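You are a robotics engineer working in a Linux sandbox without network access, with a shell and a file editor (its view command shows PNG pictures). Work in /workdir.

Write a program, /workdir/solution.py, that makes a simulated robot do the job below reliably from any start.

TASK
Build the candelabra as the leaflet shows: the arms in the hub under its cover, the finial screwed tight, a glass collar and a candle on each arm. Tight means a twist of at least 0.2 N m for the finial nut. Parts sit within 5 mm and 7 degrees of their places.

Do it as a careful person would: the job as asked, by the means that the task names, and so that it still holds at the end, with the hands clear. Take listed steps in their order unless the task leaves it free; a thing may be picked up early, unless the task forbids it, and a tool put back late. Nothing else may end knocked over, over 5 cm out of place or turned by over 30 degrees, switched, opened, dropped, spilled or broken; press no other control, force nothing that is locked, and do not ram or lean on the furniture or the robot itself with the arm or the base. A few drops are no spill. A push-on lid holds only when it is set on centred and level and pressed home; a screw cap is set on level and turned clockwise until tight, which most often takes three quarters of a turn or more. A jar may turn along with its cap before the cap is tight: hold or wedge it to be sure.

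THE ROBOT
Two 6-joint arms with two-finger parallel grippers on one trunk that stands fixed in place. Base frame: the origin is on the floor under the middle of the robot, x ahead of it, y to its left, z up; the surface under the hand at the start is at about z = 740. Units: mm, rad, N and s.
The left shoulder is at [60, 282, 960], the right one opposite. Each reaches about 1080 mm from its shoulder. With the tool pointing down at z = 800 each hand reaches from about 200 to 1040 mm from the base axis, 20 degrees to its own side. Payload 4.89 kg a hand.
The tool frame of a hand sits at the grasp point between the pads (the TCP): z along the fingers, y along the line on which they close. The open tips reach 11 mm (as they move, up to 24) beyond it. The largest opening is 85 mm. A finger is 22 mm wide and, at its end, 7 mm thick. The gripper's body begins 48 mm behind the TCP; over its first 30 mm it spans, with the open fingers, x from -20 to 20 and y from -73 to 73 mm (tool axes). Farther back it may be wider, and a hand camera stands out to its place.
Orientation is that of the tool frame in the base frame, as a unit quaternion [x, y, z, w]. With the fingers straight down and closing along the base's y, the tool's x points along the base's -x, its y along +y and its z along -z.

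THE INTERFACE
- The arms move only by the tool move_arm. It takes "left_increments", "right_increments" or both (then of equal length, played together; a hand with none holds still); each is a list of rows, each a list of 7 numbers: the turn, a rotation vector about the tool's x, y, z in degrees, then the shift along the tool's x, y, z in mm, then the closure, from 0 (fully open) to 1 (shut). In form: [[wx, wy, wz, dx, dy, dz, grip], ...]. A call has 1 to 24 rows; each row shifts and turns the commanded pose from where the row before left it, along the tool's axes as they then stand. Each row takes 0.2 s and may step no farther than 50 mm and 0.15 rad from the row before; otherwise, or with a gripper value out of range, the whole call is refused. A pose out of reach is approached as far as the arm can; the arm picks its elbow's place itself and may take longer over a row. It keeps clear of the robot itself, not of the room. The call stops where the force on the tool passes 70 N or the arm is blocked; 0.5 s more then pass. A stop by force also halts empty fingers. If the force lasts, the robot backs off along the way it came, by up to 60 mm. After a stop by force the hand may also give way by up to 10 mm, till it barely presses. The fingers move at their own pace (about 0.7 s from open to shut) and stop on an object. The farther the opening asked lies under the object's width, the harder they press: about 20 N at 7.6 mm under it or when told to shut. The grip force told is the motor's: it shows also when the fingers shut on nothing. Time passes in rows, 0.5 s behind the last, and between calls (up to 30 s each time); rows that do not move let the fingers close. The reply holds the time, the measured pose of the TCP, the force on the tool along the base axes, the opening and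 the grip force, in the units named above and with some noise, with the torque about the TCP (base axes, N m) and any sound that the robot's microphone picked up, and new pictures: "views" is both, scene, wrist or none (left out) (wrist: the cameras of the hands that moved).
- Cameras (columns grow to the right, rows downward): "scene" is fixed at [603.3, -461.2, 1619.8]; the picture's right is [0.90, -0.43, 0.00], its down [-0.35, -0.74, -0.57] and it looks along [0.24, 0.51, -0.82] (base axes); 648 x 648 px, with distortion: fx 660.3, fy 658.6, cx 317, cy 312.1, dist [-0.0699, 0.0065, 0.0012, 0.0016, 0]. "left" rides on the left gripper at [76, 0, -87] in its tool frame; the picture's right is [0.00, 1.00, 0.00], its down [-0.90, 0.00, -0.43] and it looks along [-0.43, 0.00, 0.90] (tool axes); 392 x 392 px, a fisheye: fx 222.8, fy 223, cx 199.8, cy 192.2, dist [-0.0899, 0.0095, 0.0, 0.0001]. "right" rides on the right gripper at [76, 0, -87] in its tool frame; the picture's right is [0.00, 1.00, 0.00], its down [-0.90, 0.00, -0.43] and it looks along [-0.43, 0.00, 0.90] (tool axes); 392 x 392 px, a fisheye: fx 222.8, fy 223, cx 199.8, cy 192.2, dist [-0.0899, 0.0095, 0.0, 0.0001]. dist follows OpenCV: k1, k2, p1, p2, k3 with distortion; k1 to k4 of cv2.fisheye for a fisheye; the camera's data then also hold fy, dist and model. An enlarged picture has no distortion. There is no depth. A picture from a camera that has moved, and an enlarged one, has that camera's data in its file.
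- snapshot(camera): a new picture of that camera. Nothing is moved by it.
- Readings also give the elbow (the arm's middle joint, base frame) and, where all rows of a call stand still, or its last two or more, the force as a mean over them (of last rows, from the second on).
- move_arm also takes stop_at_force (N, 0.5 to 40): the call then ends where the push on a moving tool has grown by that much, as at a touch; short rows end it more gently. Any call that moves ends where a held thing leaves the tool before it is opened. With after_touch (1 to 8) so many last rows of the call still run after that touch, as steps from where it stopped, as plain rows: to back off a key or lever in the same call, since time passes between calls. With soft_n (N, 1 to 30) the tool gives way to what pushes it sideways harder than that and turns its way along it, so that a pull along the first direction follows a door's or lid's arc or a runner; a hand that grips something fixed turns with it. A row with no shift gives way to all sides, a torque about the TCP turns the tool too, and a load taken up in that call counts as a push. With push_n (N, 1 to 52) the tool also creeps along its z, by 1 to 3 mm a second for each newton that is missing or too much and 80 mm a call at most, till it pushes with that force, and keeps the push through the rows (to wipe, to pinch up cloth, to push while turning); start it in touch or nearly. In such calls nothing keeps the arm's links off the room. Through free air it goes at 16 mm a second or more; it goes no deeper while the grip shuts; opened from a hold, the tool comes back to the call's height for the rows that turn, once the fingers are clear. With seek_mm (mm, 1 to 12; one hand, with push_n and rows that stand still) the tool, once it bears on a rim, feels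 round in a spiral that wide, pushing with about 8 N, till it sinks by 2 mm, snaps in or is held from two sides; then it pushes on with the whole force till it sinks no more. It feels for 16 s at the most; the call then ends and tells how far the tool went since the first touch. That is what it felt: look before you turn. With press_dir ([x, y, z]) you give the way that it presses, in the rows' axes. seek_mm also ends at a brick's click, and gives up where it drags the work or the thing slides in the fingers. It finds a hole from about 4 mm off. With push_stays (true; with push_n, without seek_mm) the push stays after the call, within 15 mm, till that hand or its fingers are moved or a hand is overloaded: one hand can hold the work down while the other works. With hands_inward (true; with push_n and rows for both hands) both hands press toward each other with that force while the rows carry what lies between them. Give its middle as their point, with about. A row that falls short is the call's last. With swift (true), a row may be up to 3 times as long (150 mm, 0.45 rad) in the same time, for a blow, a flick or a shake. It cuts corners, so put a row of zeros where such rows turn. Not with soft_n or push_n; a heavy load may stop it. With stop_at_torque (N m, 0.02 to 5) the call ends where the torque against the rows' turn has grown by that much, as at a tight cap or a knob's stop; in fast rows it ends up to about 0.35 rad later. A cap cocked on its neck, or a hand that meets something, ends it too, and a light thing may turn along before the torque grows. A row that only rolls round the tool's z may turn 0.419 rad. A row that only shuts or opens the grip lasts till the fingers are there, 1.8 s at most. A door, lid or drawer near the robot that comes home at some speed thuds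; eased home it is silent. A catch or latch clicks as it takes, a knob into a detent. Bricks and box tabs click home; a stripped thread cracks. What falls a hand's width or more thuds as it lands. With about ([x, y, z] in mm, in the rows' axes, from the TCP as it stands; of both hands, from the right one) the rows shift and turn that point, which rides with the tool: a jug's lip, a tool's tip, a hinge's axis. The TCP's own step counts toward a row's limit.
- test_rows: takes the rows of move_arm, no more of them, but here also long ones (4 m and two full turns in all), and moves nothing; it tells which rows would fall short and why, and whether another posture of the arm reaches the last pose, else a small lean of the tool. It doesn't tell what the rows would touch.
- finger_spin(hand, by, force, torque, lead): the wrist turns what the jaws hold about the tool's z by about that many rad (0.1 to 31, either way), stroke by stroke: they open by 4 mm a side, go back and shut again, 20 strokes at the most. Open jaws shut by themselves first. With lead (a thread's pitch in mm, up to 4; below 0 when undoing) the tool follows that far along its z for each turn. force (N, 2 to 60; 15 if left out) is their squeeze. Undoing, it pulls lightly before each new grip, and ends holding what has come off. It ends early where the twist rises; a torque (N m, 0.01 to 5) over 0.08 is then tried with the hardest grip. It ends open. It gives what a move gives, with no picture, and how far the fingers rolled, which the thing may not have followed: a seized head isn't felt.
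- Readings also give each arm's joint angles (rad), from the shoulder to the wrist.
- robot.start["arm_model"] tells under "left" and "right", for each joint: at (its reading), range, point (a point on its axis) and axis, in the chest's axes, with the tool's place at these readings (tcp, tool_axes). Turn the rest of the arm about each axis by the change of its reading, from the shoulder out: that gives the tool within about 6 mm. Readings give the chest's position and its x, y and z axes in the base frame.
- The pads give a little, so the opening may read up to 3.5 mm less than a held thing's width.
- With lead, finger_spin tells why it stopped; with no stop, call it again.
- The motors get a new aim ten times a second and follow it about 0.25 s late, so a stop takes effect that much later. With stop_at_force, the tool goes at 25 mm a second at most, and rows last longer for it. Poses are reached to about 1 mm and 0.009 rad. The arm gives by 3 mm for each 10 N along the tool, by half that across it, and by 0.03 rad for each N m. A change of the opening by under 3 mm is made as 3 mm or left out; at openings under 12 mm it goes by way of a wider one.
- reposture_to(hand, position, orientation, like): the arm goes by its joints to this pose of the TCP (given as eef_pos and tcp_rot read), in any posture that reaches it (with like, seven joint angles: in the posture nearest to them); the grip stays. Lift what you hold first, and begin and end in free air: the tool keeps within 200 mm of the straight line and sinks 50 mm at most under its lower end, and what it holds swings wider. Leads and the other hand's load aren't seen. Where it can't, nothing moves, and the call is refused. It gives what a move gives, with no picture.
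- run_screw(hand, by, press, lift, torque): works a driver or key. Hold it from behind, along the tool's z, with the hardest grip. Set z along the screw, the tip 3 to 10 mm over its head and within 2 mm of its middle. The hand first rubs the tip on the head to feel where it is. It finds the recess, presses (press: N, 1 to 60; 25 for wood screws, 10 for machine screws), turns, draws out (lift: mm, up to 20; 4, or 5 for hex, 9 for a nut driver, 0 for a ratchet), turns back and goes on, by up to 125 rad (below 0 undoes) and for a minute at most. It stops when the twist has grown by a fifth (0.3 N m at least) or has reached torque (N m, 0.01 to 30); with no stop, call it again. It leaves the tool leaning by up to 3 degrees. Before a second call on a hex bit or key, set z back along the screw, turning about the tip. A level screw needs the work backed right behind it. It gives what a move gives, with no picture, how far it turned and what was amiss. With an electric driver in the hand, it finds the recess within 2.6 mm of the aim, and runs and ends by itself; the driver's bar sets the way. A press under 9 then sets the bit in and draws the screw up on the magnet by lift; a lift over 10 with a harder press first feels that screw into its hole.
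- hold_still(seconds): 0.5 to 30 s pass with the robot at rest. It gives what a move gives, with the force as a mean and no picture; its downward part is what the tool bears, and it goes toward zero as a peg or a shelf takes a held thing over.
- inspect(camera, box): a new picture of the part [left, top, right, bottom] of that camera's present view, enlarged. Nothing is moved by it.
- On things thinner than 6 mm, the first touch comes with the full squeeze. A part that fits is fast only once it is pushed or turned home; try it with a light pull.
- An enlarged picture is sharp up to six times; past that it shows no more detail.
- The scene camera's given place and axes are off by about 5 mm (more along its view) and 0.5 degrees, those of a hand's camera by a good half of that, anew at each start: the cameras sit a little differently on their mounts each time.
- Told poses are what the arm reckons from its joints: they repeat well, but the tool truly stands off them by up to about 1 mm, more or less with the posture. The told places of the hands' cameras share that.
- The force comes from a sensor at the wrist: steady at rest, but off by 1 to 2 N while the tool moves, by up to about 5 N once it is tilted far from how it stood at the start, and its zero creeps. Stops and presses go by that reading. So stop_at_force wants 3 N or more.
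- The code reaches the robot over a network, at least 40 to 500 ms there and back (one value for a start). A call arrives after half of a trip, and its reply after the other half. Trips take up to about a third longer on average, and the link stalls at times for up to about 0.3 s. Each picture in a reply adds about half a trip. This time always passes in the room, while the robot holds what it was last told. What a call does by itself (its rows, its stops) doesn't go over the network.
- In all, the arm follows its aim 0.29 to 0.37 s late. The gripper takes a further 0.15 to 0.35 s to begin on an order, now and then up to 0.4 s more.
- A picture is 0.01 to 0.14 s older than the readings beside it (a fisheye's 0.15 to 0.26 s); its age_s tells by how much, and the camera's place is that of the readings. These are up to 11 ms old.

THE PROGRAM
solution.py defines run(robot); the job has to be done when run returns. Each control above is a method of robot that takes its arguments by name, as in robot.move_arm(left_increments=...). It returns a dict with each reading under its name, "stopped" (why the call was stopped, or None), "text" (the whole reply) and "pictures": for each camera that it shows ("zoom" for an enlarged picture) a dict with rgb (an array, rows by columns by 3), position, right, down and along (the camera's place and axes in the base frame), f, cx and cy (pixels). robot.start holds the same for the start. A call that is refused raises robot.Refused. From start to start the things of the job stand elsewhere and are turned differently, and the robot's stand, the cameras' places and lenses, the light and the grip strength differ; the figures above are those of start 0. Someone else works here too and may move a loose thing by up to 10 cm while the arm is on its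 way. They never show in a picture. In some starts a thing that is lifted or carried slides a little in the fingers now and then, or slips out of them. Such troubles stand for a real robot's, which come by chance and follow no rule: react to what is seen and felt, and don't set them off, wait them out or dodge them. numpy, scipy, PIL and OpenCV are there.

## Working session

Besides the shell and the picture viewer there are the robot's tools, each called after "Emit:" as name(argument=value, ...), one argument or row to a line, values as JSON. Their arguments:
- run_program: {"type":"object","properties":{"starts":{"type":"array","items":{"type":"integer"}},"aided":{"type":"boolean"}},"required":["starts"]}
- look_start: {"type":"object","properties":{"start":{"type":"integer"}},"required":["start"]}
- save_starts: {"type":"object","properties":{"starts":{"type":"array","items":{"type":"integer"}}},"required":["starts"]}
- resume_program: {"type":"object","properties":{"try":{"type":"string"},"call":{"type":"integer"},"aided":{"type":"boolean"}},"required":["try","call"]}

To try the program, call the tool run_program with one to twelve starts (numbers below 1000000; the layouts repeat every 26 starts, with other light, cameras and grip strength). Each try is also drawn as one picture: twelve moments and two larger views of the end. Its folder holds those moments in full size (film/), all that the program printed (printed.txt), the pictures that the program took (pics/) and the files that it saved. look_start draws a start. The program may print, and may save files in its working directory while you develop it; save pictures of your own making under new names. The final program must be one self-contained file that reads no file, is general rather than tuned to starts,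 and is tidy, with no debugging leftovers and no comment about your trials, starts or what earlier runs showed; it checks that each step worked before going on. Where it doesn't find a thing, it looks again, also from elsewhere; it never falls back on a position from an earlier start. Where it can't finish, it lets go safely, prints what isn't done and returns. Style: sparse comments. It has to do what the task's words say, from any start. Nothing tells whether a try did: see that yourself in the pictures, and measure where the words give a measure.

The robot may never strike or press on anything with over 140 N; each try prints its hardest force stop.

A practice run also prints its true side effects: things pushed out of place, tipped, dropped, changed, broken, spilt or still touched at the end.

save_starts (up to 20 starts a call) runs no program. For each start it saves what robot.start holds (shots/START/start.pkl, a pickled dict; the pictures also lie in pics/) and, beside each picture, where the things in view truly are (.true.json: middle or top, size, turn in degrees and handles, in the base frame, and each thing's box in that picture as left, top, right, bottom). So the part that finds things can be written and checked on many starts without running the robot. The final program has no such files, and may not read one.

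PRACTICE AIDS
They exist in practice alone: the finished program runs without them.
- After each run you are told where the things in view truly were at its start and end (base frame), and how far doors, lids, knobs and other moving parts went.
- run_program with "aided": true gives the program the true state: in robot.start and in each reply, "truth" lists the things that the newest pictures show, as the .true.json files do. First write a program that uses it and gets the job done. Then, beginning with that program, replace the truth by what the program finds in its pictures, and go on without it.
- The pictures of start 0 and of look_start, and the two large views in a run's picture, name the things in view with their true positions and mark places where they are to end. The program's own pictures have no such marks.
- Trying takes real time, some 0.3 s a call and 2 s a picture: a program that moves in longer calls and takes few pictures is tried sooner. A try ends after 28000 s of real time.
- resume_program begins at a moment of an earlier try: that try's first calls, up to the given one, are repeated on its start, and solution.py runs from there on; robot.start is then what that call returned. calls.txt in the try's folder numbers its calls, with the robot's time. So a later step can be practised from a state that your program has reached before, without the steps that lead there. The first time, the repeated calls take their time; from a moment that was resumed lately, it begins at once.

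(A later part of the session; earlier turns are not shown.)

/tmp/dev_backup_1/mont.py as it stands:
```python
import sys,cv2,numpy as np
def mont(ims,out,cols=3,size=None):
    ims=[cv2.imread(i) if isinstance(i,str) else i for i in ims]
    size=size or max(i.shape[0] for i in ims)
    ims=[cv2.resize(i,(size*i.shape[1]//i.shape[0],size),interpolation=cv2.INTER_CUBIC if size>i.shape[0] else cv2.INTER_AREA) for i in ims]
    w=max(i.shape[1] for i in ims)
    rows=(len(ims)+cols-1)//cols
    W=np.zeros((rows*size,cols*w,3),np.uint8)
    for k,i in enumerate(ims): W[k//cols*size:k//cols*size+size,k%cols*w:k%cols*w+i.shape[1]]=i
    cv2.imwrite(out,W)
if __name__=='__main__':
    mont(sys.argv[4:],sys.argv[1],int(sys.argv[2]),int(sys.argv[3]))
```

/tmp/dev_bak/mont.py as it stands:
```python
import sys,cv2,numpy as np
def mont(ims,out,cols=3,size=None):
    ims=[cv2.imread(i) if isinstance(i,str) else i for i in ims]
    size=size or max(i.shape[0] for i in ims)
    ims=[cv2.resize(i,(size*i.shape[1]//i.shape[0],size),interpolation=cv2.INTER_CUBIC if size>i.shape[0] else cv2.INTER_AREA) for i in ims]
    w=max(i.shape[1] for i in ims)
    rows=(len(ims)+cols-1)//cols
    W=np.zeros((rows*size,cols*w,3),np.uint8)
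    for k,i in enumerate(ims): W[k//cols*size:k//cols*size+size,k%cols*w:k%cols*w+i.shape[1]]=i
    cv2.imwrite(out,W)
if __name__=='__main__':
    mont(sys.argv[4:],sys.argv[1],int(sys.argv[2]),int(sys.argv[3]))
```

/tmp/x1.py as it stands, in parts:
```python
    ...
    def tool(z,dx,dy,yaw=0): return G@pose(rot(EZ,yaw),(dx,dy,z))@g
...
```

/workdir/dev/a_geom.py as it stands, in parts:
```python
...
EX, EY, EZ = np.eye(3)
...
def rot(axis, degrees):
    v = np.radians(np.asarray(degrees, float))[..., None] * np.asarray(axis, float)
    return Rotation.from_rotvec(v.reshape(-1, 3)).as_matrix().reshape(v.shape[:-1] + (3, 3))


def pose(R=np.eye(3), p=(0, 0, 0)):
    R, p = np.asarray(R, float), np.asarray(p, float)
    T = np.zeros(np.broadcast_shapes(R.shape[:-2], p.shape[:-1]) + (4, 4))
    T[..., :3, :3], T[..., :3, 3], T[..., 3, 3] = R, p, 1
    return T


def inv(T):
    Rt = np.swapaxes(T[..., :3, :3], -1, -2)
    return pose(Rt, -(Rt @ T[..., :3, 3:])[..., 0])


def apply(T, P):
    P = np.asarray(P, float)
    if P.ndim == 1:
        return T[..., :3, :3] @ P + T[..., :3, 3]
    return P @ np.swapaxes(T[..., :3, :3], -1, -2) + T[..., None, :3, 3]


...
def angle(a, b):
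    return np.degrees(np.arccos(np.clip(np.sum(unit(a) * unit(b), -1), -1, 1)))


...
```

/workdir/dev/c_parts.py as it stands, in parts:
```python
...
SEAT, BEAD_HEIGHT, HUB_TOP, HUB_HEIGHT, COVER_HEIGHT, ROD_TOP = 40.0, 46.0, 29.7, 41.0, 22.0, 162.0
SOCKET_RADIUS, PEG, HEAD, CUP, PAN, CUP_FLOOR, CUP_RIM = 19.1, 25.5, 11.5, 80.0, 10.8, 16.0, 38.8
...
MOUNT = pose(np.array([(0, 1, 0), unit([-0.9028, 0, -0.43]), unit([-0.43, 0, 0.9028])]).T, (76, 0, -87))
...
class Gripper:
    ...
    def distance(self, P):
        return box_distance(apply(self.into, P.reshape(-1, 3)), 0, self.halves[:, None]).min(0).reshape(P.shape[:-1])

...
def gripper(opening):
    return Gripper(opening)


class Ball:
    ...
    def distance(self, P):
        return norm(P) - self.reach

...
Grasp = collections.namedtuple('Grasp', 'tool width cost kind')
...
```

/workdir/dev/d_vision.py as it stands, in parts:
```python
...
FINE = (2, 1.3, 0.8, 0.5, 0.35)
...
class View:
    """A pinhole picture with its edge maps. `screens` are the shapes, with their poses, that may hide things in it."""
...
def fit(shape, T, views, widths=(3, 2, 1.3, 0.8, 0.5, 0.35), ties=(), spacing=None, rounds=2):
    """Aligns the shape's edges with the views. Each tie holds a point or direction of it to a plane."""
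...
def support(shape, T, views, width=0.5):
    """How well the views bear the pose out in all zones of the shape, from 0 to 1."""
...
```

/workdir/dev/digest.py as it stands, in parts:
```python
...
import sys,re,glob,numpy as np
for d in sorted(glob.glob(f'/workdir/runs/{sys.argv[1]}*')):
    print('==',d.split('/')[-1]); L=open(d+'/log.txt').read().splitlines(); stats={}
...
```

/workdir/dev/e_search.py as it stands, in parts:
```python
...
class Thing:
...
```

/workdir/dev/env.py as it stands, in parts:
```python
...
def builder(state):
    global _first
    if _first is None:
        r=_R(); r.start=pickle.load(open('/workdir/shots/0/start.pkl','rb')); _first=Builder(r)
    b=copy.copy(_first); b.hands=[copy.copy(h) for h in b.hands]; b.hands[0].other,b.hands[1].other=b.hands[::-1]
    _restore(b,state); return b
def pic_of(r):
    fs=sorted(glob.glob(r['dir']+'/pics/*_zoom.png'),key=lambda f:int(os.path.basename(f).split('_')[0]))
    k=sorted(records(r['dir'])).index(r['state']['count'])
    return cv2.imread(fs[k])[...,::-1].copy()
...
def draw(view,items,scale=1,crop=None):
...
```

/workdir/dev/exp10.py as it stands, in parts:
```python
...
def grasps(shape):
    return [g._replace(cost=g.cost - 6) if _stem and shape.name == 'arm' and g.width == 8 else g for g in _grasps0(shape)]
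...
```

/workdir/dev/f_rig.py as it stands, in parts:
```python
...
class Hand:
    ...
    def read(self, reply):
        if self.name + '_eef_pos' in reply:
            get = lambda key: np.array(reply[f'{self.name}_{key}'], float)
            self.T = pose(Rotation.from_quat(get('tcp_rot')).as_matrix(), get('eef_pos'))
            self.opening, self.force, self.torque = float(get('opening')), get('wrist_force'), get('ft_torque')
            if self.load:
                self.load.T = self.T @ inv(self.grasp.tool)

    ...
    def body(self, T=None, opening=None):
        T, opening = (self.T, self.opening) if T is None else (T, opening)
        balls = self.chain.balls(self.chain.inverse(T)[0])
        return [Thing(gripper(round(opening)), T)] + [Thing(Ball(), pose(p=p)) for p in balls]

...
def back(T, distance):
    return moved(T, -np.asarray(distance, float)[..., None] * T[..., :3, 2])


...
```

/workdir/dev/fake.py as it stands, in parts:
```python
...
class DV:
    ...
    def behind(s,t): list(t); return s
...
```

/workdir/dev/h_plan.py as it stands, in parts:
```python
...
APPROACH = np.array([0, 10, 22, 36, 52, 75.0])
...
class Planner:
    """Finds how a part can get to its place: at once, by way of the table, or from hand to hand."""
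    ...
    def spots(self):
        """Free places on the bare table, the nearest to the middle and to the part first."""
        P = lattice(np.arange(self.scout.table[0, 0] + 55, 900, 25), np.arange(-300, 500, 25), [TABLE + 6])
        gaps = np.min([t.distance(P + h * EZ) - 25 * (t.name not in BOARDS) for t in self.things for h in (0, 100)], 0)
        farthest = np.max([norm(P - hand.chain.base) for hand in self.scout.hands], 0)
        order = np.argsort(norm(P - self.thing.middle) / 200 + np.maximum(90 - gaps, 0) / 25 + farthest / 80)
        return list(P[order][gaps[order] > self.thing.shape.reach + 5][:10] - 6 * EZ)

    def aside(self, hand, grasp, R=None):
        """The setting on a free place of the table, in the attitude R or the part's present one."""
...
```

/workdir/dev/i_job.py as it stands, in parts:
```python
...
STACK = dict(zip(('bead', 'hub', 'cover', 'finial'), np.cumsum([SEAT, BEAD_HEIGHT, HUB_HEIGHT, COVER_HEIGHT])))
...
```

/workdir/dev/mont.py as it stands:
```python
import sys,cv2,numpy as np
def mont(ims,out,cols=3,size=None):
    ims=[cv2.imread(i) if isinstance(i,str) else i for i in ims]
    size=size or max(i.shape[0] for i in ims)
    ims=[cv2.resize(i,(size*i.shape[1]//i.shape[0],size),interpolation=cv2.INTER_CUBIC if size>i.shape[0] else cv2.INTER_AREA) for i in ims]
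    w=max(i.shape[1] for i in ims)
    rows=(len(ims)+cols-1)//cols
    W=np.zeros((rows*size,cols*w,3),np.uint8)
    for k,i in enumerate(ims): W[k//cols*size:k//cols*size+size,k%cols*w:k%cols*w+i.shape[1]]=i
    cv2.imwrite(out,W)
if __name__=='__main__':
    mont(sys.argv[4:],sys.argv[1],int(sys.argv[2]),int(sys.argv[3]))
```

View /workdir/m1.png

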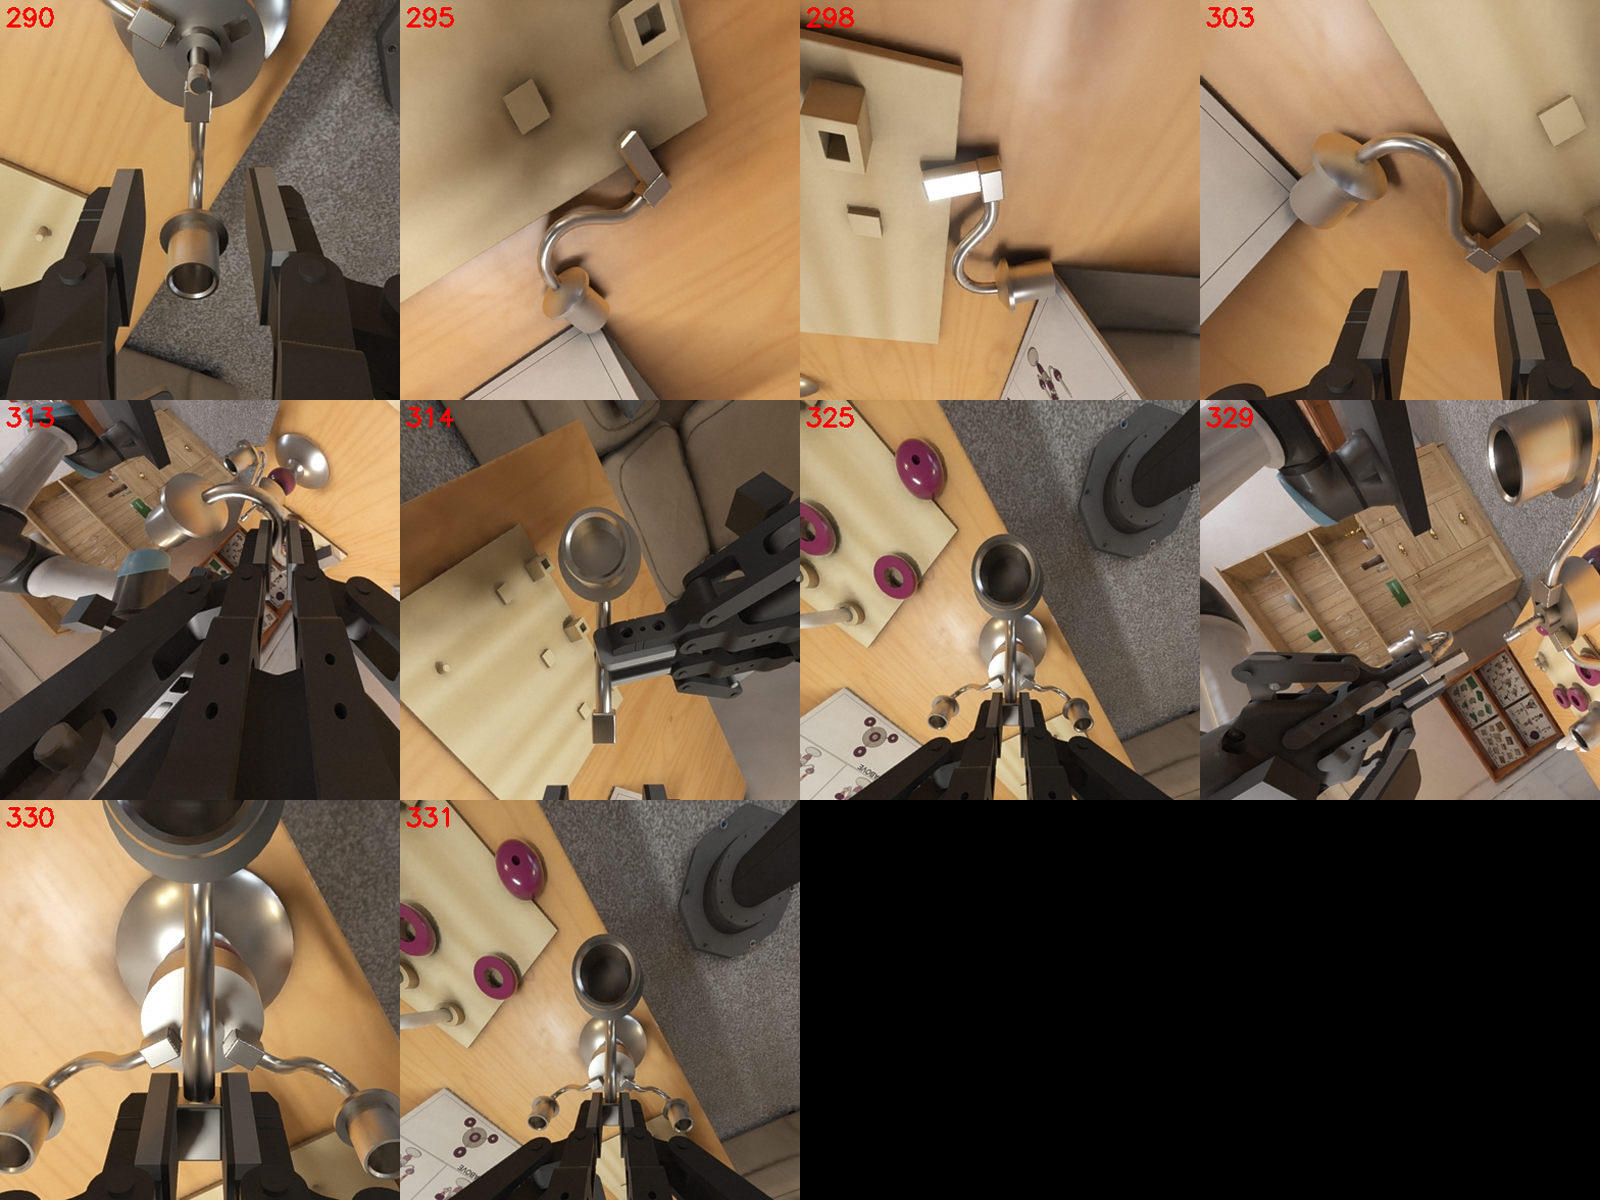

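```bash
cd /workdir && cat dev/c_parts.py dev/fake.py
```

```text
# ---------------------------------------------------------------- the kit

SEAT, BEAD_HEIGHT, HUB_TOP, HUB_HEIGHT, COVER_HEIGHT, ROD_TOP = 40.0, 46.0, 29.7, 41.0, 22.0, 162.0
SOCKET_RADIUS, PEG, HEAD, CUP, PAN, CUP_FLOOR, CUP_RIM = 19.1, 25.5, 11.5, 80.0, 10.8, 16.0, 38.8


def opening_of(x, y, z):
    return np.array([(-1, -1, 0), (1, -1, 0), (1, 1, 0), (-1, 1, 0)]) * [5.25, 4.25, 0] + [x, y, z]


def attitudes(tilts, turns):
    return np.array([rot(EZ, turn) @ rot(EX, tilt) for tilt in tilts for turn in turns])


def around(step):
    return np.arange(0, 360, step)


def attitudes_all(step):
    tilts = np.arange(0, 181, step)
    counts = np.maximum(np.round(360 / step * np.sin(np.radians(tilts))), 1)
    return np.concatenate([rot(EZ, around(360 / count)) @ rot(EX, tilt) for tilt, count in zip(tilts, counts)])


def make_parts():
    flat, tipped = attitudes([0], [0]), attitudes([14], around(60))
    over = np.r_[attitudes([180], [0]), attitudes([166], around(60))]
    any_way = np.r_[flat, tipped, over, attitudes([35, 90, 145], around(20))]

    foot = Shape('foot', 3.0).lathe([
        (0, 0), (60, 0), (60, 5.8), (48, 10.5, 0), (36, 15.5, 0), (19.9, 21.6, 1), (8.5, 27, 0), (14, SEAT - 1, 0),
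        (14, SEAT), (4, SEAT, 0.5), (4, ROD_TOP - 1, 0.5), (3.2, ROD_TOP, 1.5), (0, ROD_TOP)])
    foot.finish(zones=('z', 15, 45), rests=flat)

    belly = [(25.9 * np.cos(a), 23 + 25.9 * np.sin(a), 0) for a in np.linspace(-1.093, 1.093, 9)]
    bead = Shape('bead').lathe([(4.5, 1.5, 2), (6.1, 0, 2), *belly, (4.5, BEAD_HEIGHT, 2), (4.5, 1.5)])
    bead.finish(zones=('r', 8), rests=attitudes_all(18))

    hub = Shape('hub').lathe([(4.5, 1.5), (6.1, 0), (27.5, 0, 0.5), (29, 1.5, 0.5), (29, HUB_TOP), (10, HUB_TOP, 0.5),
                              (10, HUB_HEIGHT), (4.5, HUB_HEIGHT), (4.5, 1.5)])
    for turn in around(120):
        hub.prism(opening_of(SOCKET_RADIUS, 0, HUB_TOP) @ rot(EZ, turn).T, 0, weight=2.0, hole=True)
    spun = (np.r_[flat, tipped][:, None] @ rot(EZ, np.arange(0, 120, 15))).reshape(-1, 3, 3)
    hub.finish(zones=('r', 11, 26), usual=(0, 28),
               rests=np.r_[spun, attitudes([90], around(15)), attitudes([158], around(30)), over])

    knots = [(9, 5), (18, 4.85), (28, 0.5), (38, -10.2), (50, -19), (64, -21), (73, -17), (81, 0)]
    arm = Shape('arm').box((-5, -4, -PEG), (5, 4, 0)).box((-5, -5.75, 0), (10.4, 5.75, 10.45))
    arm.tube(CubicSpline(np.arange(8), knots)(np.linspace(0, 7, 80)), 3.85)
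    arm.lathe([(0, -0.4), (4.5, -0.4, 0.5), (18, 7.75, 0.7), (18, PAN), (12.5, PAN, 0.5), (12.5, CUP_RIM),
               (10.9, CUP_RIM), (9.6, CUP_RIM - 1.2, 0.5), (9.6, CUP_FLOOR, 0.3), (0, CUP_FLOOR)], (CUP, 0, 0))
    lies = [(0, 2), (25, 0), (52, -5), (70, 0), (86, 5), (102, 7), (94, 18), (140, 0), (180, 0)]
    lies = [rot(EY, -pitch) @ rot(EX, roll) for tilt, pitch in lies for roll in {tilt, -tilt % 360}]
    arm.finish(zones=('x', 12, 61), usual=(0, 115), rests=(rot(EZ, around(6))[:, None] @ lies).reshape(-1, 3, 3))

    cover = Shape('cover').lathe([
        (4.6, 1.5), (6.2, 0), (27, 0), (27.3, 5), (26.2, 11), (22.3, 16.5, 0), (18.3, 20.5, 0), (11, COVER_HEIGHT, 0),
        (4.6, COVER_HEIGHT, 2), (4.6, 1.5)])
    cover.finish(zones=('r', 8), usual=(0, 28), rests=any_way)

    finial = Shape('finial', 1.5).lathe([
        (0, 12), (3.8, 12, 0.3), (3.8, 1), (5.4, 0), (10.8, 0, 0), (13.8, 2.25), (13.8, 15.4), (5.15, 21.3, 0.7),
        (8.05, 28.5), (1.6, 42), (0, 42)])
    finial.finish(zones=('z', 8, 20), usual=(55, 130), rests=np.r_[flat, tipped, attitudes([72, 90, 112], around(10))])

    collar = Shape('collar').lathe([(13.45, 1.5), (15, 0), (19, 0, 0), (24.4, 3, 0), (28.1, 8, 0), (29, 14, 0),
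                                    (27.2, 20), (13.45, 20), (13.45, 1.5)])
    collar.finish(zones=('r', 16), usual=(0, 28), rests=any_way)

    candle = Shape('candle').lathe([(0, 0), (8, 0), (9, 1), (9.3, 75.7), (7.1, 87.85, 0), (2.1, 94), (0, 94)])
    candle.finish(zones=('z', 40, 74), usual=(0, 10), rests=np.r_[flat, attitudes([70, 90, 108], around(6))])
    return [foot, bead, hub, arm, cover, finial, collar, candle]


def make_fixtures():
    headings = attitudes([0], np.arange(-120, -59, 2))
    rack = Shape('rack', 4.0).box((-120, -125, 0), (120, 125, 8))
    for y in (-80, 0, 80):
        rack.box((-47, y - 8, 8), (-31, y + 8, 13), 0.5)
        rack.box((-108.5, y - 9, 8), (-87.5, y + 9, 29), 0.5).socket((-98, y, 29), 19, 1.0)
    rack.lathe([(0, 8), (4, 8), (4, 18), (2.5, 19), (0, 19)], (76, -67, 0)).finish(zones=('z', 8.5), rests=headings)

    tray = Shape('tray', 4.0).box((-120, -125, 0), (120, 125, 8))
    for x in (-75, 0, 75):
        tray.lathe([(11, 8), (17.5, 8), (17.5, 24), (11, 24), (11, 8)], (x, 85, 0))
    tray.finish(zones=('z', 8.5), rests=headings)

    slope = unit([0, -260, 151])
    sheet = np.array([(-210, 0, 5), (210, 0, 5), (210, 151, 265), (-210, 151, 265)], float)
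    leaflet = Shape('leaflet', 8.0).prism(sheet, 0, slope)
    leaflet.skins.append(np.linspace(resample(sheet[[0, 3]], 8), resample(sheet[[1, 2]], 8), 53).reshape(-1, 3))
    leaflet.solids.append(lambda P: np.maximum(box_distance(P, (0, 96, 132), (210, 97, 133)), (P - sheet[0]) @ slope))
    leaflet.finish(zones=('x', -209, 209), rests=attitudes([0], np.arange(-106, -73, 1.0)))
    leaflet.reach += 30
    return [rack, tray, leaflet]


# ---------------------------------------------------------------- the hand

MOUNT = pose(np.array([(0, 1, 0), unit([-0.9028, 0, -0.43]), unit([-0.43, 0, 0.9028])]).T, (76, 0, -87))


def fingertip(opening):
    return np.sqrt(57.15 ** 2 - (opening / 2 - 4.5) ** 2) - 32.2


def pad_shape(opening):
    tip, corner, half, length = fingertip(opening) - 0.5, 4.3, 11.2, 37.5
    a = np.linspace(0, np.pi / 2, 4)
    end = np.c_[half - corner + corner * np.cos(a), tip - corner + corner * np.sin(a)]
    outline = np.r_[[(half, tip - length)], end, end[::-1] * [-1, 1], [(-half, tip - length)]]
    shape = Shape('pads', 1.5)
    for side in (1, -1):
        y = side * (opening / 2 + 0.4)
        face = np.insert(outline, 1, y, 1)
        shape.prism(face[::side], 6.4, -side * EY)
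        seam = resample([(half, y + side * 1.3, tip - length), (half, y + side * 1.3, tip - corner)], 1.5)
        shape.crease(seam, EZ, EX, EX, 1.0)
        shape.skins.append(face)
        centre = (0, y + side * 3.2, tip - length / 2 - 1)
        shape.solids.append(functools.partial(box_distance, centre=centre, half=(half, 3.2, length / 2 - 1)))
    return shape.finish()


class Gripper:
    """The hand at one opening, as boxes in the tool frame; each skin point has the room that it wants."""
    name = 'hand'

    def __init__(self, opening):
        w, tip = opening / 2, fingertip(opening)
        boxes = []

        def bar(a, b, wide, thick, room):
            a, b = np.array(a, float), np.array(b, float)
            along = unit(b - a)
            side = EX if abs(along[0]) < 0.5 else EY
            frame = pose(np.c_[side, np.cross(along, side), along], (a + b) / 2)
            boxes.append((frame, (wide / 2, thick / 2, norm(b - a) / 2), room))

        crank = np.radians(-4 + 44 * (1 - opening / 85))
        for s in (1, -1):
            elbow = (0, s * (31 + 33 * np.cos(crank)), -90 + 33 * np.sin(crank))
            bar((0, s * (w + 3.4), tip - 37.5), (0, s * (w + 3.4), tip), 22, 6.8, 0)
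            bar((0, s * (w + 10), tip - 42), (0, s * (w + 10), tip - 6.5), 22, 6.5, 0)
            bar((0, s * (w + 8), tip - 40), (0, s * 13, -90), 36, 12, 2)
            bar((0, s * (w + 6), tip - 45), (0, s * (w + 33), tip - 51), 26, 13, 2)
            bar((0, s * (w + 26), tip - 48), elbow, 24, 14, 3)
            bar((0, s * 30, -88), elbow, 24, 16, 3)
        bar((0, 0, -48), (0, 0, -66), 32, 50, 1.5)
        bar((0, 0, -66), (0, 0, -100), 36, 82, 2)
        bar((0, 0, -95), (0, 0, -185), 72, 72, 4)
        bar((-44, 0, -82), (-44, 0, -129), 28, 92, 4)
        bar((90.5, 0, -117), (78, 0, -90.5), 30, 30, 4)
        bar((30, 0, -127), (80, 0, -108), 16, 12, 4)
        self.frames = np.array([b[0] for b in boxes])
        self.into, self.halves = inv(self.frames), np.array([b[1] for b in boxes])
        skins, rooms = [], []
        for frame, half, room in boxes:
            P = lattice(*[resample([[-h], [h]], (3.5, 7, 7, 9, 12)[int(room)])[:, 0] for h in half])
            skins.append(apply(frame, P[box_distance(P, 0, np.array(half)) > -0.01]))
            rooms.append(np.full(len(skins[-1]), float(room)))
        skin, room = np.concatenate(skins), np.concatenate(rooms)
        outside = self.distance(skin) > -1
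        self.skin, self.room = skin[outside], room[outside]
        self.middle, self.reach = np.array([0, 0, -80.0]), 135.0

    def distance(self, P):
        return box_distance(apply(self.into, P.reshape(-1, 3)), 0, self.halves[:, None]).min(0).reshape(P.shape[:-1])

    def covers(self, eye, P):
        start = apply(self.into, eye)[:, None]
        ray = apply(self.into, P) - start + 1e-9
        a, b = (-self.halves[:, None] - start) / ray, (self.halves[:, None] - start) / ray
        enter, leave = np.minimum(a, b).max(-1), np.maximum(a, b).min(-1)
        return ((enter < leave) & (enter > 0.1) & (enter < 0.992)).any(0)


@functools.lru_cache(None)
def gripper(opening):
    return Gripper(opening)


class Ball:
    name, middle, reach = 'limb', np.zeros(3), 60.0

    def distance(self, P):
        return norm(P) - self.reach

    def covers(self, eye, P):
        ray = unit(eye - P)
        along = -np.sum(P * ray, -1)
        return (along > 0) & (along < norm(eye - P)) & (norm(P + along[:, None] * ray) < self.reach)


Grasp = collections.namedtuple('Grasp', 'tool width cost kind')
ACROSS = (75, 90, 105, 255, 270, 285)


def grasps_about(point, width, bites, cost=0.0, turns=around(15), leans=around(15)):
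    """Tool poses that close across the part's axis at the point, with the fingertips a bite beyond it."""
    found = []
    for (k, bite), lean in itertools.product(enumerate(bites), leans):
        for R in rot(EZ, turns) @ rot(EY, lean) @ DOWN:
            tool = pose(R, point + (bite - fingertip(width)) * R[:, 2])
            blind = (max(30 - angle(apply(tool, MOUNT[:3, 3]) - np.multiply(point, [1, 1, 0]), EZ), 0) / 13) ** 2
            found.append(Grasp(tool, width, cost + blind + 0.6 * k, (bite, lean, point[2])))
    return found


@functools.lru_cache(None)
def grasps(shape):
    if shape.name == 'arm':
        found = grasps_about((4, 0, 6.5), HEAD, (4.5, 3), 0, turns=[0, 180], leans=range(-40, 41, 8))
        found += grasps_about((CUP, 0, 27), 25, (9, 5), 0.5)
        stem = grasps_about(np.zeros(3), 8, (6, 4), 4, turns=ACROSS, leans=ACROSS)
        found += [grasp._replace(tool=pose(rot(EY, 136), (35.3, 0, -7.2)) @ grasp.tool) for grasp in stem]
        found = [grasp._replace(kind=k) for k, grasp in enumerate(found)]
    else:
        height, width, bites = {
            'foot': (140, 8, (12,)), 'bead': (23, 51, (11, 7)), 'hub': (22, 58, (8, 4)),
            'cover': (6, 54, (3.5, 1.5, -0.5)), 'collar': (14, 58, (8, 4)), 'finial': (9, 27, (6, 3)),
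            'candle': (62, 18, (12, 6))}[shape.name]
        found = grasps_about((0, 0, height), width, bites)
    if shape.name == 'candle':  # one that lies is taken wherever there is room
        for height, cost in (22, 1), (10, 1.5), (42, 2), (72, 2), (-2, 3), (80, 3):
            found += grasps_about((0, 0, height), width, (7, 4), cost, leans=ACROSS)

    def fits(grasp):
        claw = gripper(round(grasp.width) + 3)
        return (shape.distance(apply(grasp.tool, claw.skin)) - claw.room).min() > 0
    return [grasp for grasp in found if fits(grasp)]
"""kinematic dry run of the whole program on saved survey poses: python3 dev/fake.py layouts [jitter-seed]"""
exec(open('/workdir/dev/env.py').read())
class DV:
    def __init__(s,c): s.camera=c; s.eye=c[:3,3]
    def behind(s,t): list(t); return s
    def changed(s,**k): return s
fit=lambda shape,T,*a,**k: T
support=lambda *a,**k: 0.6
def rate(t,*a): t.score=0.6; return 0.6
without=lambda v,*a,**k: v
candidates=lambda shape,views,known,table,low,high,seeds=(),*a,**k: [Thing(shape,seeds[0])]
class Fake(Builder):
    def call(self,control,**a):
        self.count+=1; self.last={'left_grip_force':0,'right_grip_force':0,'stopped':None}
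        if control=='move_arm':
            for h in self.hands:
                for r in a.get(h.name+'_increments',()):
                    assert norm(np.array(r[3:6]))<=50 and np.radians(norm(np.array(r[:3])))<=0.15,r
                    T=h.T@pose(Rotation.from_rotvec(np.radians(r[:3])).as_matrix(),r[3:6]); self.clock+=0.2
                    if 'stop_at_force' in a and h.load and self.floor is not None and (T@inv(h.grasp.tool))[2,3]<self.floor: return dict(stopped='force')
                    h.T=T
                    h.opening=max(85*(1-r[6]),self.width if r[6]>.99 else 0) if not(r[6]>.99 and h.load) else h.grasp.width
                    if h.load: h.load.T=h.T@inv(h.grasp.tool)
                    if h.chain.inverse(h.T)[1]<-0.05: self.events.append('UNREACH')
        self.clock+=0.7
        return {'stopped':'torque' if control=='finger_spin' and a['by']<20 else None,'fingers rolled':min(a.get('by',0)-(5 if a.get('by',0)<20 else 0),16)}
    floor=None; width=0
    def close_on(self,h,t,g): self.width=g.width; super().close_on(h,t,g)
    def lower(self,h,place,spin):
        self.floor=place.point[2]+THREAD*(place.name=='finial')-0.5
        try: return super().lower(h,place,spin)
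        finally: self.floor=None
    def picture(self,h,P,size): self.pics+=1; return DV(h.T@h.mount)
    def calibrate(self,h,tool): h.mount=MOUNT.copy(); return True
    def find_bore(self,h,b,v,n): return b
    def take_stock(self):
        self.survey(); self.things=self.given; self.table=np.array([(602.,-520),(1040,735)])
    def check_load(self,h,v): return RNG.random()>0.2
    def note(self,*a):
        if a[0]=='take': self.events.append(f'{a[1]}:{a[2][0]}')
        elif a[0] in('hand over','put down'): self.events.append(a[0].upper().replace(' ','_'))
        elif a[0]=='route':
            if a[2]<2 or a[4][0]<620: self.events.append(f'<{a[1]}{a[2]}/{a[3]} x{a[4][0]:.0f} z{a[5][2]:.0f}>')
        elif a[0]=='low way': self.events.append(f'low{a[1]:.0f}')
        elif a[0]=='TROUBLE': self.events.append('!!'+a[1])
    def checkpoint(self,*a,**k): pass
    def compare(self,t): pass
    def halt(self,t):
        self.troubles=getattr(self,'troubles',0)+1
        if self.troubles>3: raise SystemExit
def dry(n,change=None):
    r=_R(); r.start=pickle.load(open(f'/workdir/shots/{n}/start.pkl','rb')); b=Fake(r); b.events=[]; b.pics=0
    b.given=[Thing(b.kit[k[0]],k[1]) for k in pickle.load(open(f'/workdir/dev/known/known{n}.pkl','rb'))]
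    if change: change(b)
    t0=time.time()
    try: b.build(); b.clear_off(); res='ok'
    except SystemExit: res='HALT'
    except Trouble as e: res='GAVE UP'
    print(n,res,len(b.built),f'{time.time()-t0:.0f}s calls {b.count} pics {b.pics} sim {b.clock:.0f}',' '.join(b.events),flush=True)
    return b
RNG=np.random.default_rng(0)
if __name__=='__main__' and sys.argv[1:]:
    for n in map(int,sys.argv[1].split(',')): dry(n)
```

```bash
cd /workdir && cat > /tmp/t5.py <<'E'
exec(open('/workdir/dev/env.py').read())
d='/workdir/runs/037_start1014/pics/'
b=builder(dict(count=0,table=np.array([(602.,-520),(1040,735)]),things=[],built=[],hands=[]))
def load(k):
    j=json.load(open(f'{d}{k}_zoom.json')); j['rgb']=cv2.imread(f'{d}{k}_zoom.png')[...,::-1].copy()
    R=Rotation.from_matrix(np.c_[j['right'],j['down'],j['along']]).as_matrix()
    return j,pose(R,j['position'])@inv(MOUNT)
L,Rt=b.hands
j,Rt.T=load(331); Rt.opening=11.5
j2,L.T=load(329); L.opening=85
print(Rt.T,L.T)
v=View(j,Rt.T@MOUNT).behind(Rt.body()[:1]); v2=View(j2,L.T@MOUNT).behind(Rt.body()[:1]+L.body()[:1])
arm=b.kit['arm']
res=[]
for g in grasps(arm):
    if g.width==HEAD:
        T=Rt.T@inv(g.tool); T2=fit(arm,T,[v,v2],(6,4,3)+FINE)
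        res.append((support(arm,T2,[v,v2],0.6),angle(T[:3,2],EZ),g,T,T2))
res.sort(key=lambda r:-r[0])
for r in res[:5]: print(r[0],r[1],r[2].kind,angle(r[4][:3,2],EZ),(inv(r[4])@Rt.T)[:3,3],r[2].tool[:3,3])
print('upright')
for r in sorted(res,key=lambda r:r[1])[:4]: print(r[0],r[1],r[2].kind,angle(r[4][:3,2],EZ),(inv(r[4])@Rt.T)[:3,3],r[2].tool[:3,3])
T=res[0][4]
mont([draw(v,[(arm,T)]),draw(v2,[(arm,T)])],'/workdir/m1.png',2,700)
pickle.dump((Rt.T,L.T,T),open('/tmp/s1014.pkl','wb'))
E
python3 /tmp/t5.py
```

```text
[[ -0.54  -0.84   0.01 673.14]
 [ -0.84   0.54  -0.    80.03]
 [ -0.    -0.01  -1.   978.81]
 [  0.     0.     0.     1.  ]] [[ -0.79   0.54  -0.27 748.33]
 [  0.43   0.18  -0.89 184.27]
 [ -0.43  -0.82  -0.38 954.15]
 [  0.     0.     0.     1.  ]]
0.21416416502558877 16.013654845178642 37 10.27897471958842 [ 0.85  0.26 20.81] [-2.05  0.   27.59]
0.21410801822651168 16.013654845178642 15 10.268897324428902 [ 0.85  0.25 20.82] [-1.63  0.   26.14]
0.18931216247251656 24.01190835895653 39 10.450849064562776 [ 0.53  0.93 20.99] [-4.92  0.   26.54]
0.1857303456466409 24.01190835895653 17 10.522341999132838 [ 0.63  2.97 20.84] [-4.31  0.   25.17]
0.17648815827038547 0.40185322534343476 11 5.831938912330568 [ 1.3   1.94 20.68] [ 4.    0.   26.94]
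upright
0.17648815827038547 0.40185322534343476 11 5.831938912330568 [ 1.3   1.94 20.68] [ 4.    0.   26.94]
0.17448646946133908 0.40185322534343476 33 5.8299933571085685 [ 1.3   1.92 20.7 ] [ 4.    0.   28.44]
0.15317662298896778 0.40185322534343476 10 4.837402534796741 [ 2.9  -0.81 20.49] [ 4.    0.   26.94]
0.15267778990467973 0.40185322534343476 32 4.990884906010007 [ 2.98 -0.91 20.47] [ 4.    0.   28.44]
```

View /workdir/m1.png

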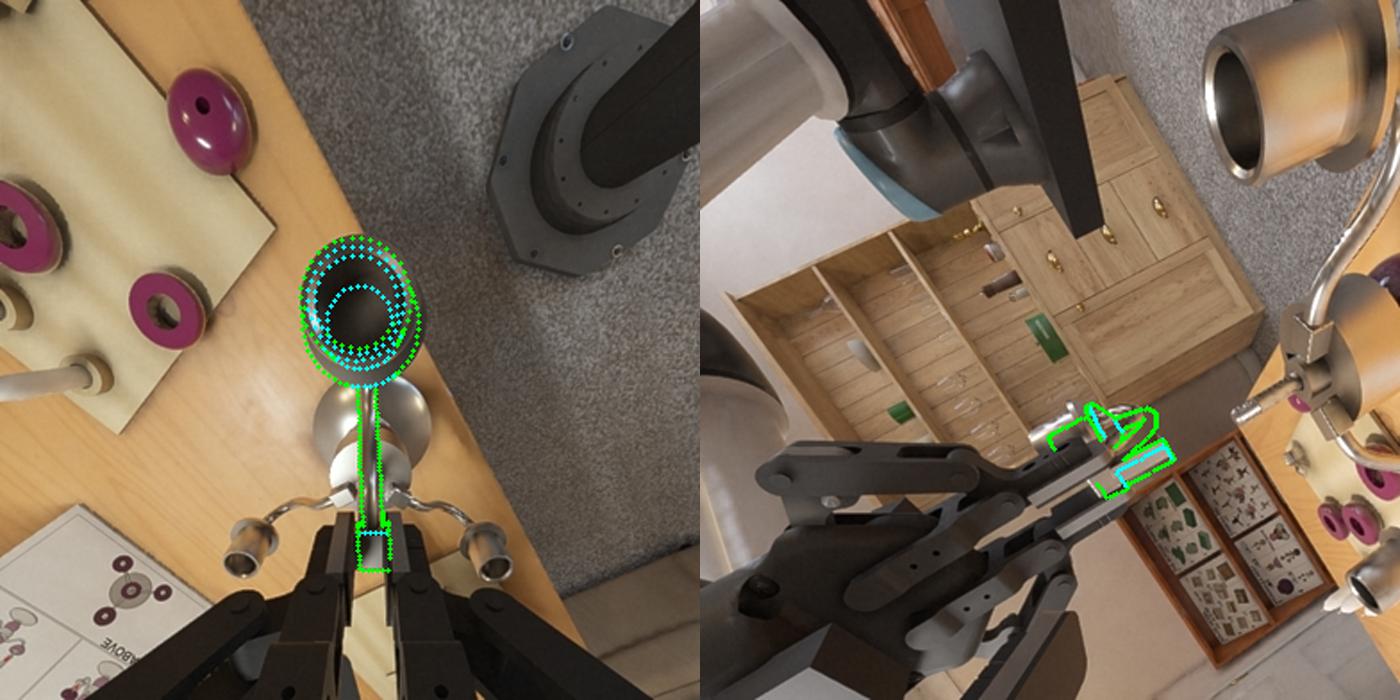

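```bash
cd /workdir && ls dev/known | head -3; cat > /tmp/t6.py <<'E'
exec(open('/workdir/dev/env.py').read())
RT,LT,T=pickle.load(open('/tmp/s1014.pkl','rb'))
b=builder(dict(count=0,table=np.array([(602.,-520),(1040,735)]),things=[],built=[],hands=[]))
b.things=[Thing(b.kit[k[0]],k[1]) for k in pickle.load(open(f'/workdir/dev/known/known0.pkl','rb'))]
g=lambda n:[t for t in b.things if t.name==n]
foot=g('foot')[0]; foot.T=pose(p=(685,100,740)); b.built=[foot]
for n in('bead','hub'):
    t=g(n)[0]; t.T=pose(rot(EZ,116),(685,100,740+STACK[n])); b.built.append(t)
for t,a in zip(g('arm')[:2],(0,-120)):
    t.T=g('hub')[0].T@pose(rot(EZ,a))@pose(p=(SOCKET_RADIUS,0,HUB_TOP)); b.built.append(t)
arm=g('arm')[2]; b.attitude=arm.T[:3,:3]; print(arm.T)
L,R=b.hands; L.T,R.T=LT,RT; R.opening=11.5; arm.T=T; R.load=arm; R.grasp=Grasp(inv(T)@RT,HEAD,0,'held')
p=Planner(b,arm,None,0.0)
print(p.spots())
for RR in (b.attitude,*rot(EX,[0,90,-90]),None):
    print(p.aside(R,R.grasp,RR))
for o in (29.5,21.5): print(arm.shape.distance(apply(back(R.grasp.tool, APPROACH), gripper(round(o)).skin)).min())
E
python3 /tmp/t6.py
```

```text
known0.pkl
known1.pkl
known10.pkl
[[  0.26  -0.11   0.96 921.36]
 [ -0.96  -0.14   0.24 477.32]
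 [  0.11  -0.98  -0.14 752.35]
 [  0.     0.     0.     1.  ]]
[array([857., 200., 740.]), array([882., 175., 740.]), array([882., 200., 740.])]
None
None
None
None
None
8.69939817478042
4.705579367781226
```

```bash
cd /workdir && cat > dev/pics.py <<'E'
"""pics.py RUNDIR first last [step] : montage of a run's zoom pictures by order"""
import sys,cv2,json,glob,os; sys.path.insert(0,'/workdir/dev')
from mont import mont
d=glob.glob(f'/workdir/runs/{sys.argv[1]}')[0]
fs=sorted(glob.glob(d+'/pics/*_zoom.png'),key=lambda f:int(os.path.basename(f).split('_')[0]))
calls=[l.split() for l in open(d+'/calls.txt')]; ins=[c for c in calls if c[-1]=='inspect']
print(len(fs),len(ins))
a,b=int(sys.argv[2]),int(sys.argv[3]); st=int(sys.argv[4]) if sys.argv[4:] else 1
ims=[]
for k in range(a,min(b,len(fs)),st):
    im=cv2.resize(cv2.imread(fs[k]),(400,400),interpolation=cv2.INTER_AREA); cv2.putText(im,f'{k} c{ins[k][0]} {ins[k][1]}s',(5,28),0,.9,(0,0,255),2); ims.append(im)
n=len(ims); cols=4 if n<=12 else 6 if n<=30 else 8
mont(ims,'/workdir/'+(sys.argv[5] if sys.argv[5:] else 'm1.png'),cols,1600//cols)
E
python3 dev/pics.py 037_start1021 26 90 1 m1.png; awk '{printf "%s:%s%s ", $1,$2,substr($4,1,1)}' runs/037_start1021/calls.txt | cut -c1400-4800
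```

```text
143 143
2:325.8m 143:327.3m 144:328.5h 145:328.8i 146:331.3m 147:332.9m 148:334.2m 149:335.5h 150:335.7i 151:338.8m 152:340.0h 153:340.3i 154:342.5m 155:343.8h 156:344.1i 157:348.0m 158:349.2h 159:349.7i 160:359.7m 161:360.9h 162:361.2i 163:364.1m 164:365.3h 165:365.6i 166:370.6m 167:374.7m 168:376.0h 169:376.2i 170:378.1m 171:380.6m 172:382.3m 173:384.7m 174:390.5m 175:391.7m 176:392.9h 177:393.2i 178:393.7i 179:395.8m 180:400.3m 181:401.5h 182:401.8i 183:402.2i 184:411.2m 185:416.2m 186:417.8m 187:419.3m 188:420.5h 189:420.8i 190:425.2m 191:427.0m 192:429.8m 193:431.2h 194:431.4i 195:435.4m 196:436.6h 197:436.8i 198:440.9m 199:444.1m 200:445.3h 201:445.6i 202:447.4m 203:449.9m 204:451.6m 205:454.1m 206:459.9m 207:463.9m 208:465.1h 209:465.4i 210:465.9i 211:468.0m 212:472.1m 213:473.4h 214:473.6i 215:474.0i 216:482.8m 217:487.9m 218:489.5m 219:491.1m 220:492.3h 221:492.5i 222:496.7m 223:498.6m 224:501.7m 225:503.0h 226:503.2i 227:506.3m 228:507.5h 229:507.7i 230:511.8m 231:515.9m 232:517.2h 233:517.4i 234:519.2m 235:521.8m 236:523.7m 237:525.5m 238:531.4m 239:533.8m 240:535.0h 241:535.3i 242:535.8i 243:540.1m 244:541.4h 245:541.6i 246:542.0i 247:542.9i 248:545.1m 249:546.9m 250:548.1h 251:548.4i 252:548.8i 253:550.8m 254:555.8m 255:557.4m 256:559.1m 257:560.3h 258:560.6i 259:568.3m 260:571.6m 261:574.8m 262:576.1h 263:576.3i 264:580.9m 265:582.2h 266:582.4i 267:585.2m 268:590.0m 269:591.2h 270:591.5i 271:593.2m 272:595.8m 273:598.2m 274:601.8m 275:606.2m 276:607.5h 277:607.7i 278:608.1i 279:610.3m 280:616.1m 281:617.8m 282:619.6m 283:620.8h 284:621.1i 285:623.0m 286:625.8m 287:627.1h 288:627.3i 289:631.0m 290:632.3h 291:632.5i 292:641.6m 293:644.0m 294:645.2h 295:645.4i 296:647.1m 297:649.7m 298:652.1m 299:654.3m 300:660.3m 301:661.8m 302:667.2m 303:668.4h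 304:668.7i 305:669.1i 306:670.9m 307:673.4m 308:675.1m 309:676.9m 310:678.5m 311:681.6m 312:686.3m 313:687.6h 314:687.8i 315:688.2i 316:690.4m 317:693.5m 318:695.1m 319:696.6m 320:697.9h 321:698.1i 322:699.6h 323:699.9i 324:701.4m 325:704.1m 326:772.4f 327:773.9m 328:840.6f 329:842.5m 330:882.3f 331:883.9m 332:885.4m 333:886.7h 334:886.9i 335:888.9m 336:890.2m 337:891.5h 338:891.7i 339:895.6m 340:896.9h 341:897.1i 342:904.2m 343:905.9m 344:908.5m 345:909.7h 346:910.0i 347:913.1m 348:914.4h 349:914.6i 350:919.6m 351:920.8h 352:921.1i 353:922.8m 354:925.3m 355:927.8m 356:929.6m 357:935.5m 358:937.0m 359:938.2h 360:938.5i 361:939.0i 362:941.2m 363:946.6m 364:948.1m 365:949.9m 366:951.1h 367:951.4i 368:953.4m 369:955.5m 370:956.8h 371:957.0i 372:960.4m 373:961.6h 374:961.9i 375:968.6m 376:970.2m 377:971.4h 378:971.6i 379:973.4m 380:975.9m 381:978.4m 382:980.9m 383:986.8m 384:987.9m 385:989.2h 386:989.4i 387:989.9i 388:992.0m 389:997.8m 390:999.3m 391:1000.9m 392:1002.1h 393:1002.4i 394:1004.0m 395:1007.6m 396:1008.8h 397:1009.1i 398:1012.2m 399:1013.4h 400:1013.7i 401:1018.9m 402:1020.1h 403:1020.4i 404:1022.1m 405:1024.6m 406:1027.0m 407:1029.0m 408:1033.6m 409:1034.9h 410:1035.1i 411:1035.5i 412:1037.7m 413:1043.4m 414:1044.9m 415:1046.5m 416:1047.8h 417:1048.0i 418:1049.6m 419:1051.8m 420:1053.0h 421:1053.2i 422:1057.4m 423:1058.6h 424:1058.9i 425:1062.4m 426:1064.7m 427:1066.0h 428:1066.2i 429:1067.9m 430:1070.4m 431:1072.9m 432:1075.4m 433:1079.6m 434:1080.9h 435:1081.1i 436:1084.3m 437:1085.5h 438:1085.8i 439:1086.2i 440:1087.3i 441:1089.4m 442:1090.8m 443:1092.0h 444:1092.3i 445:1092.7i 446:
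```

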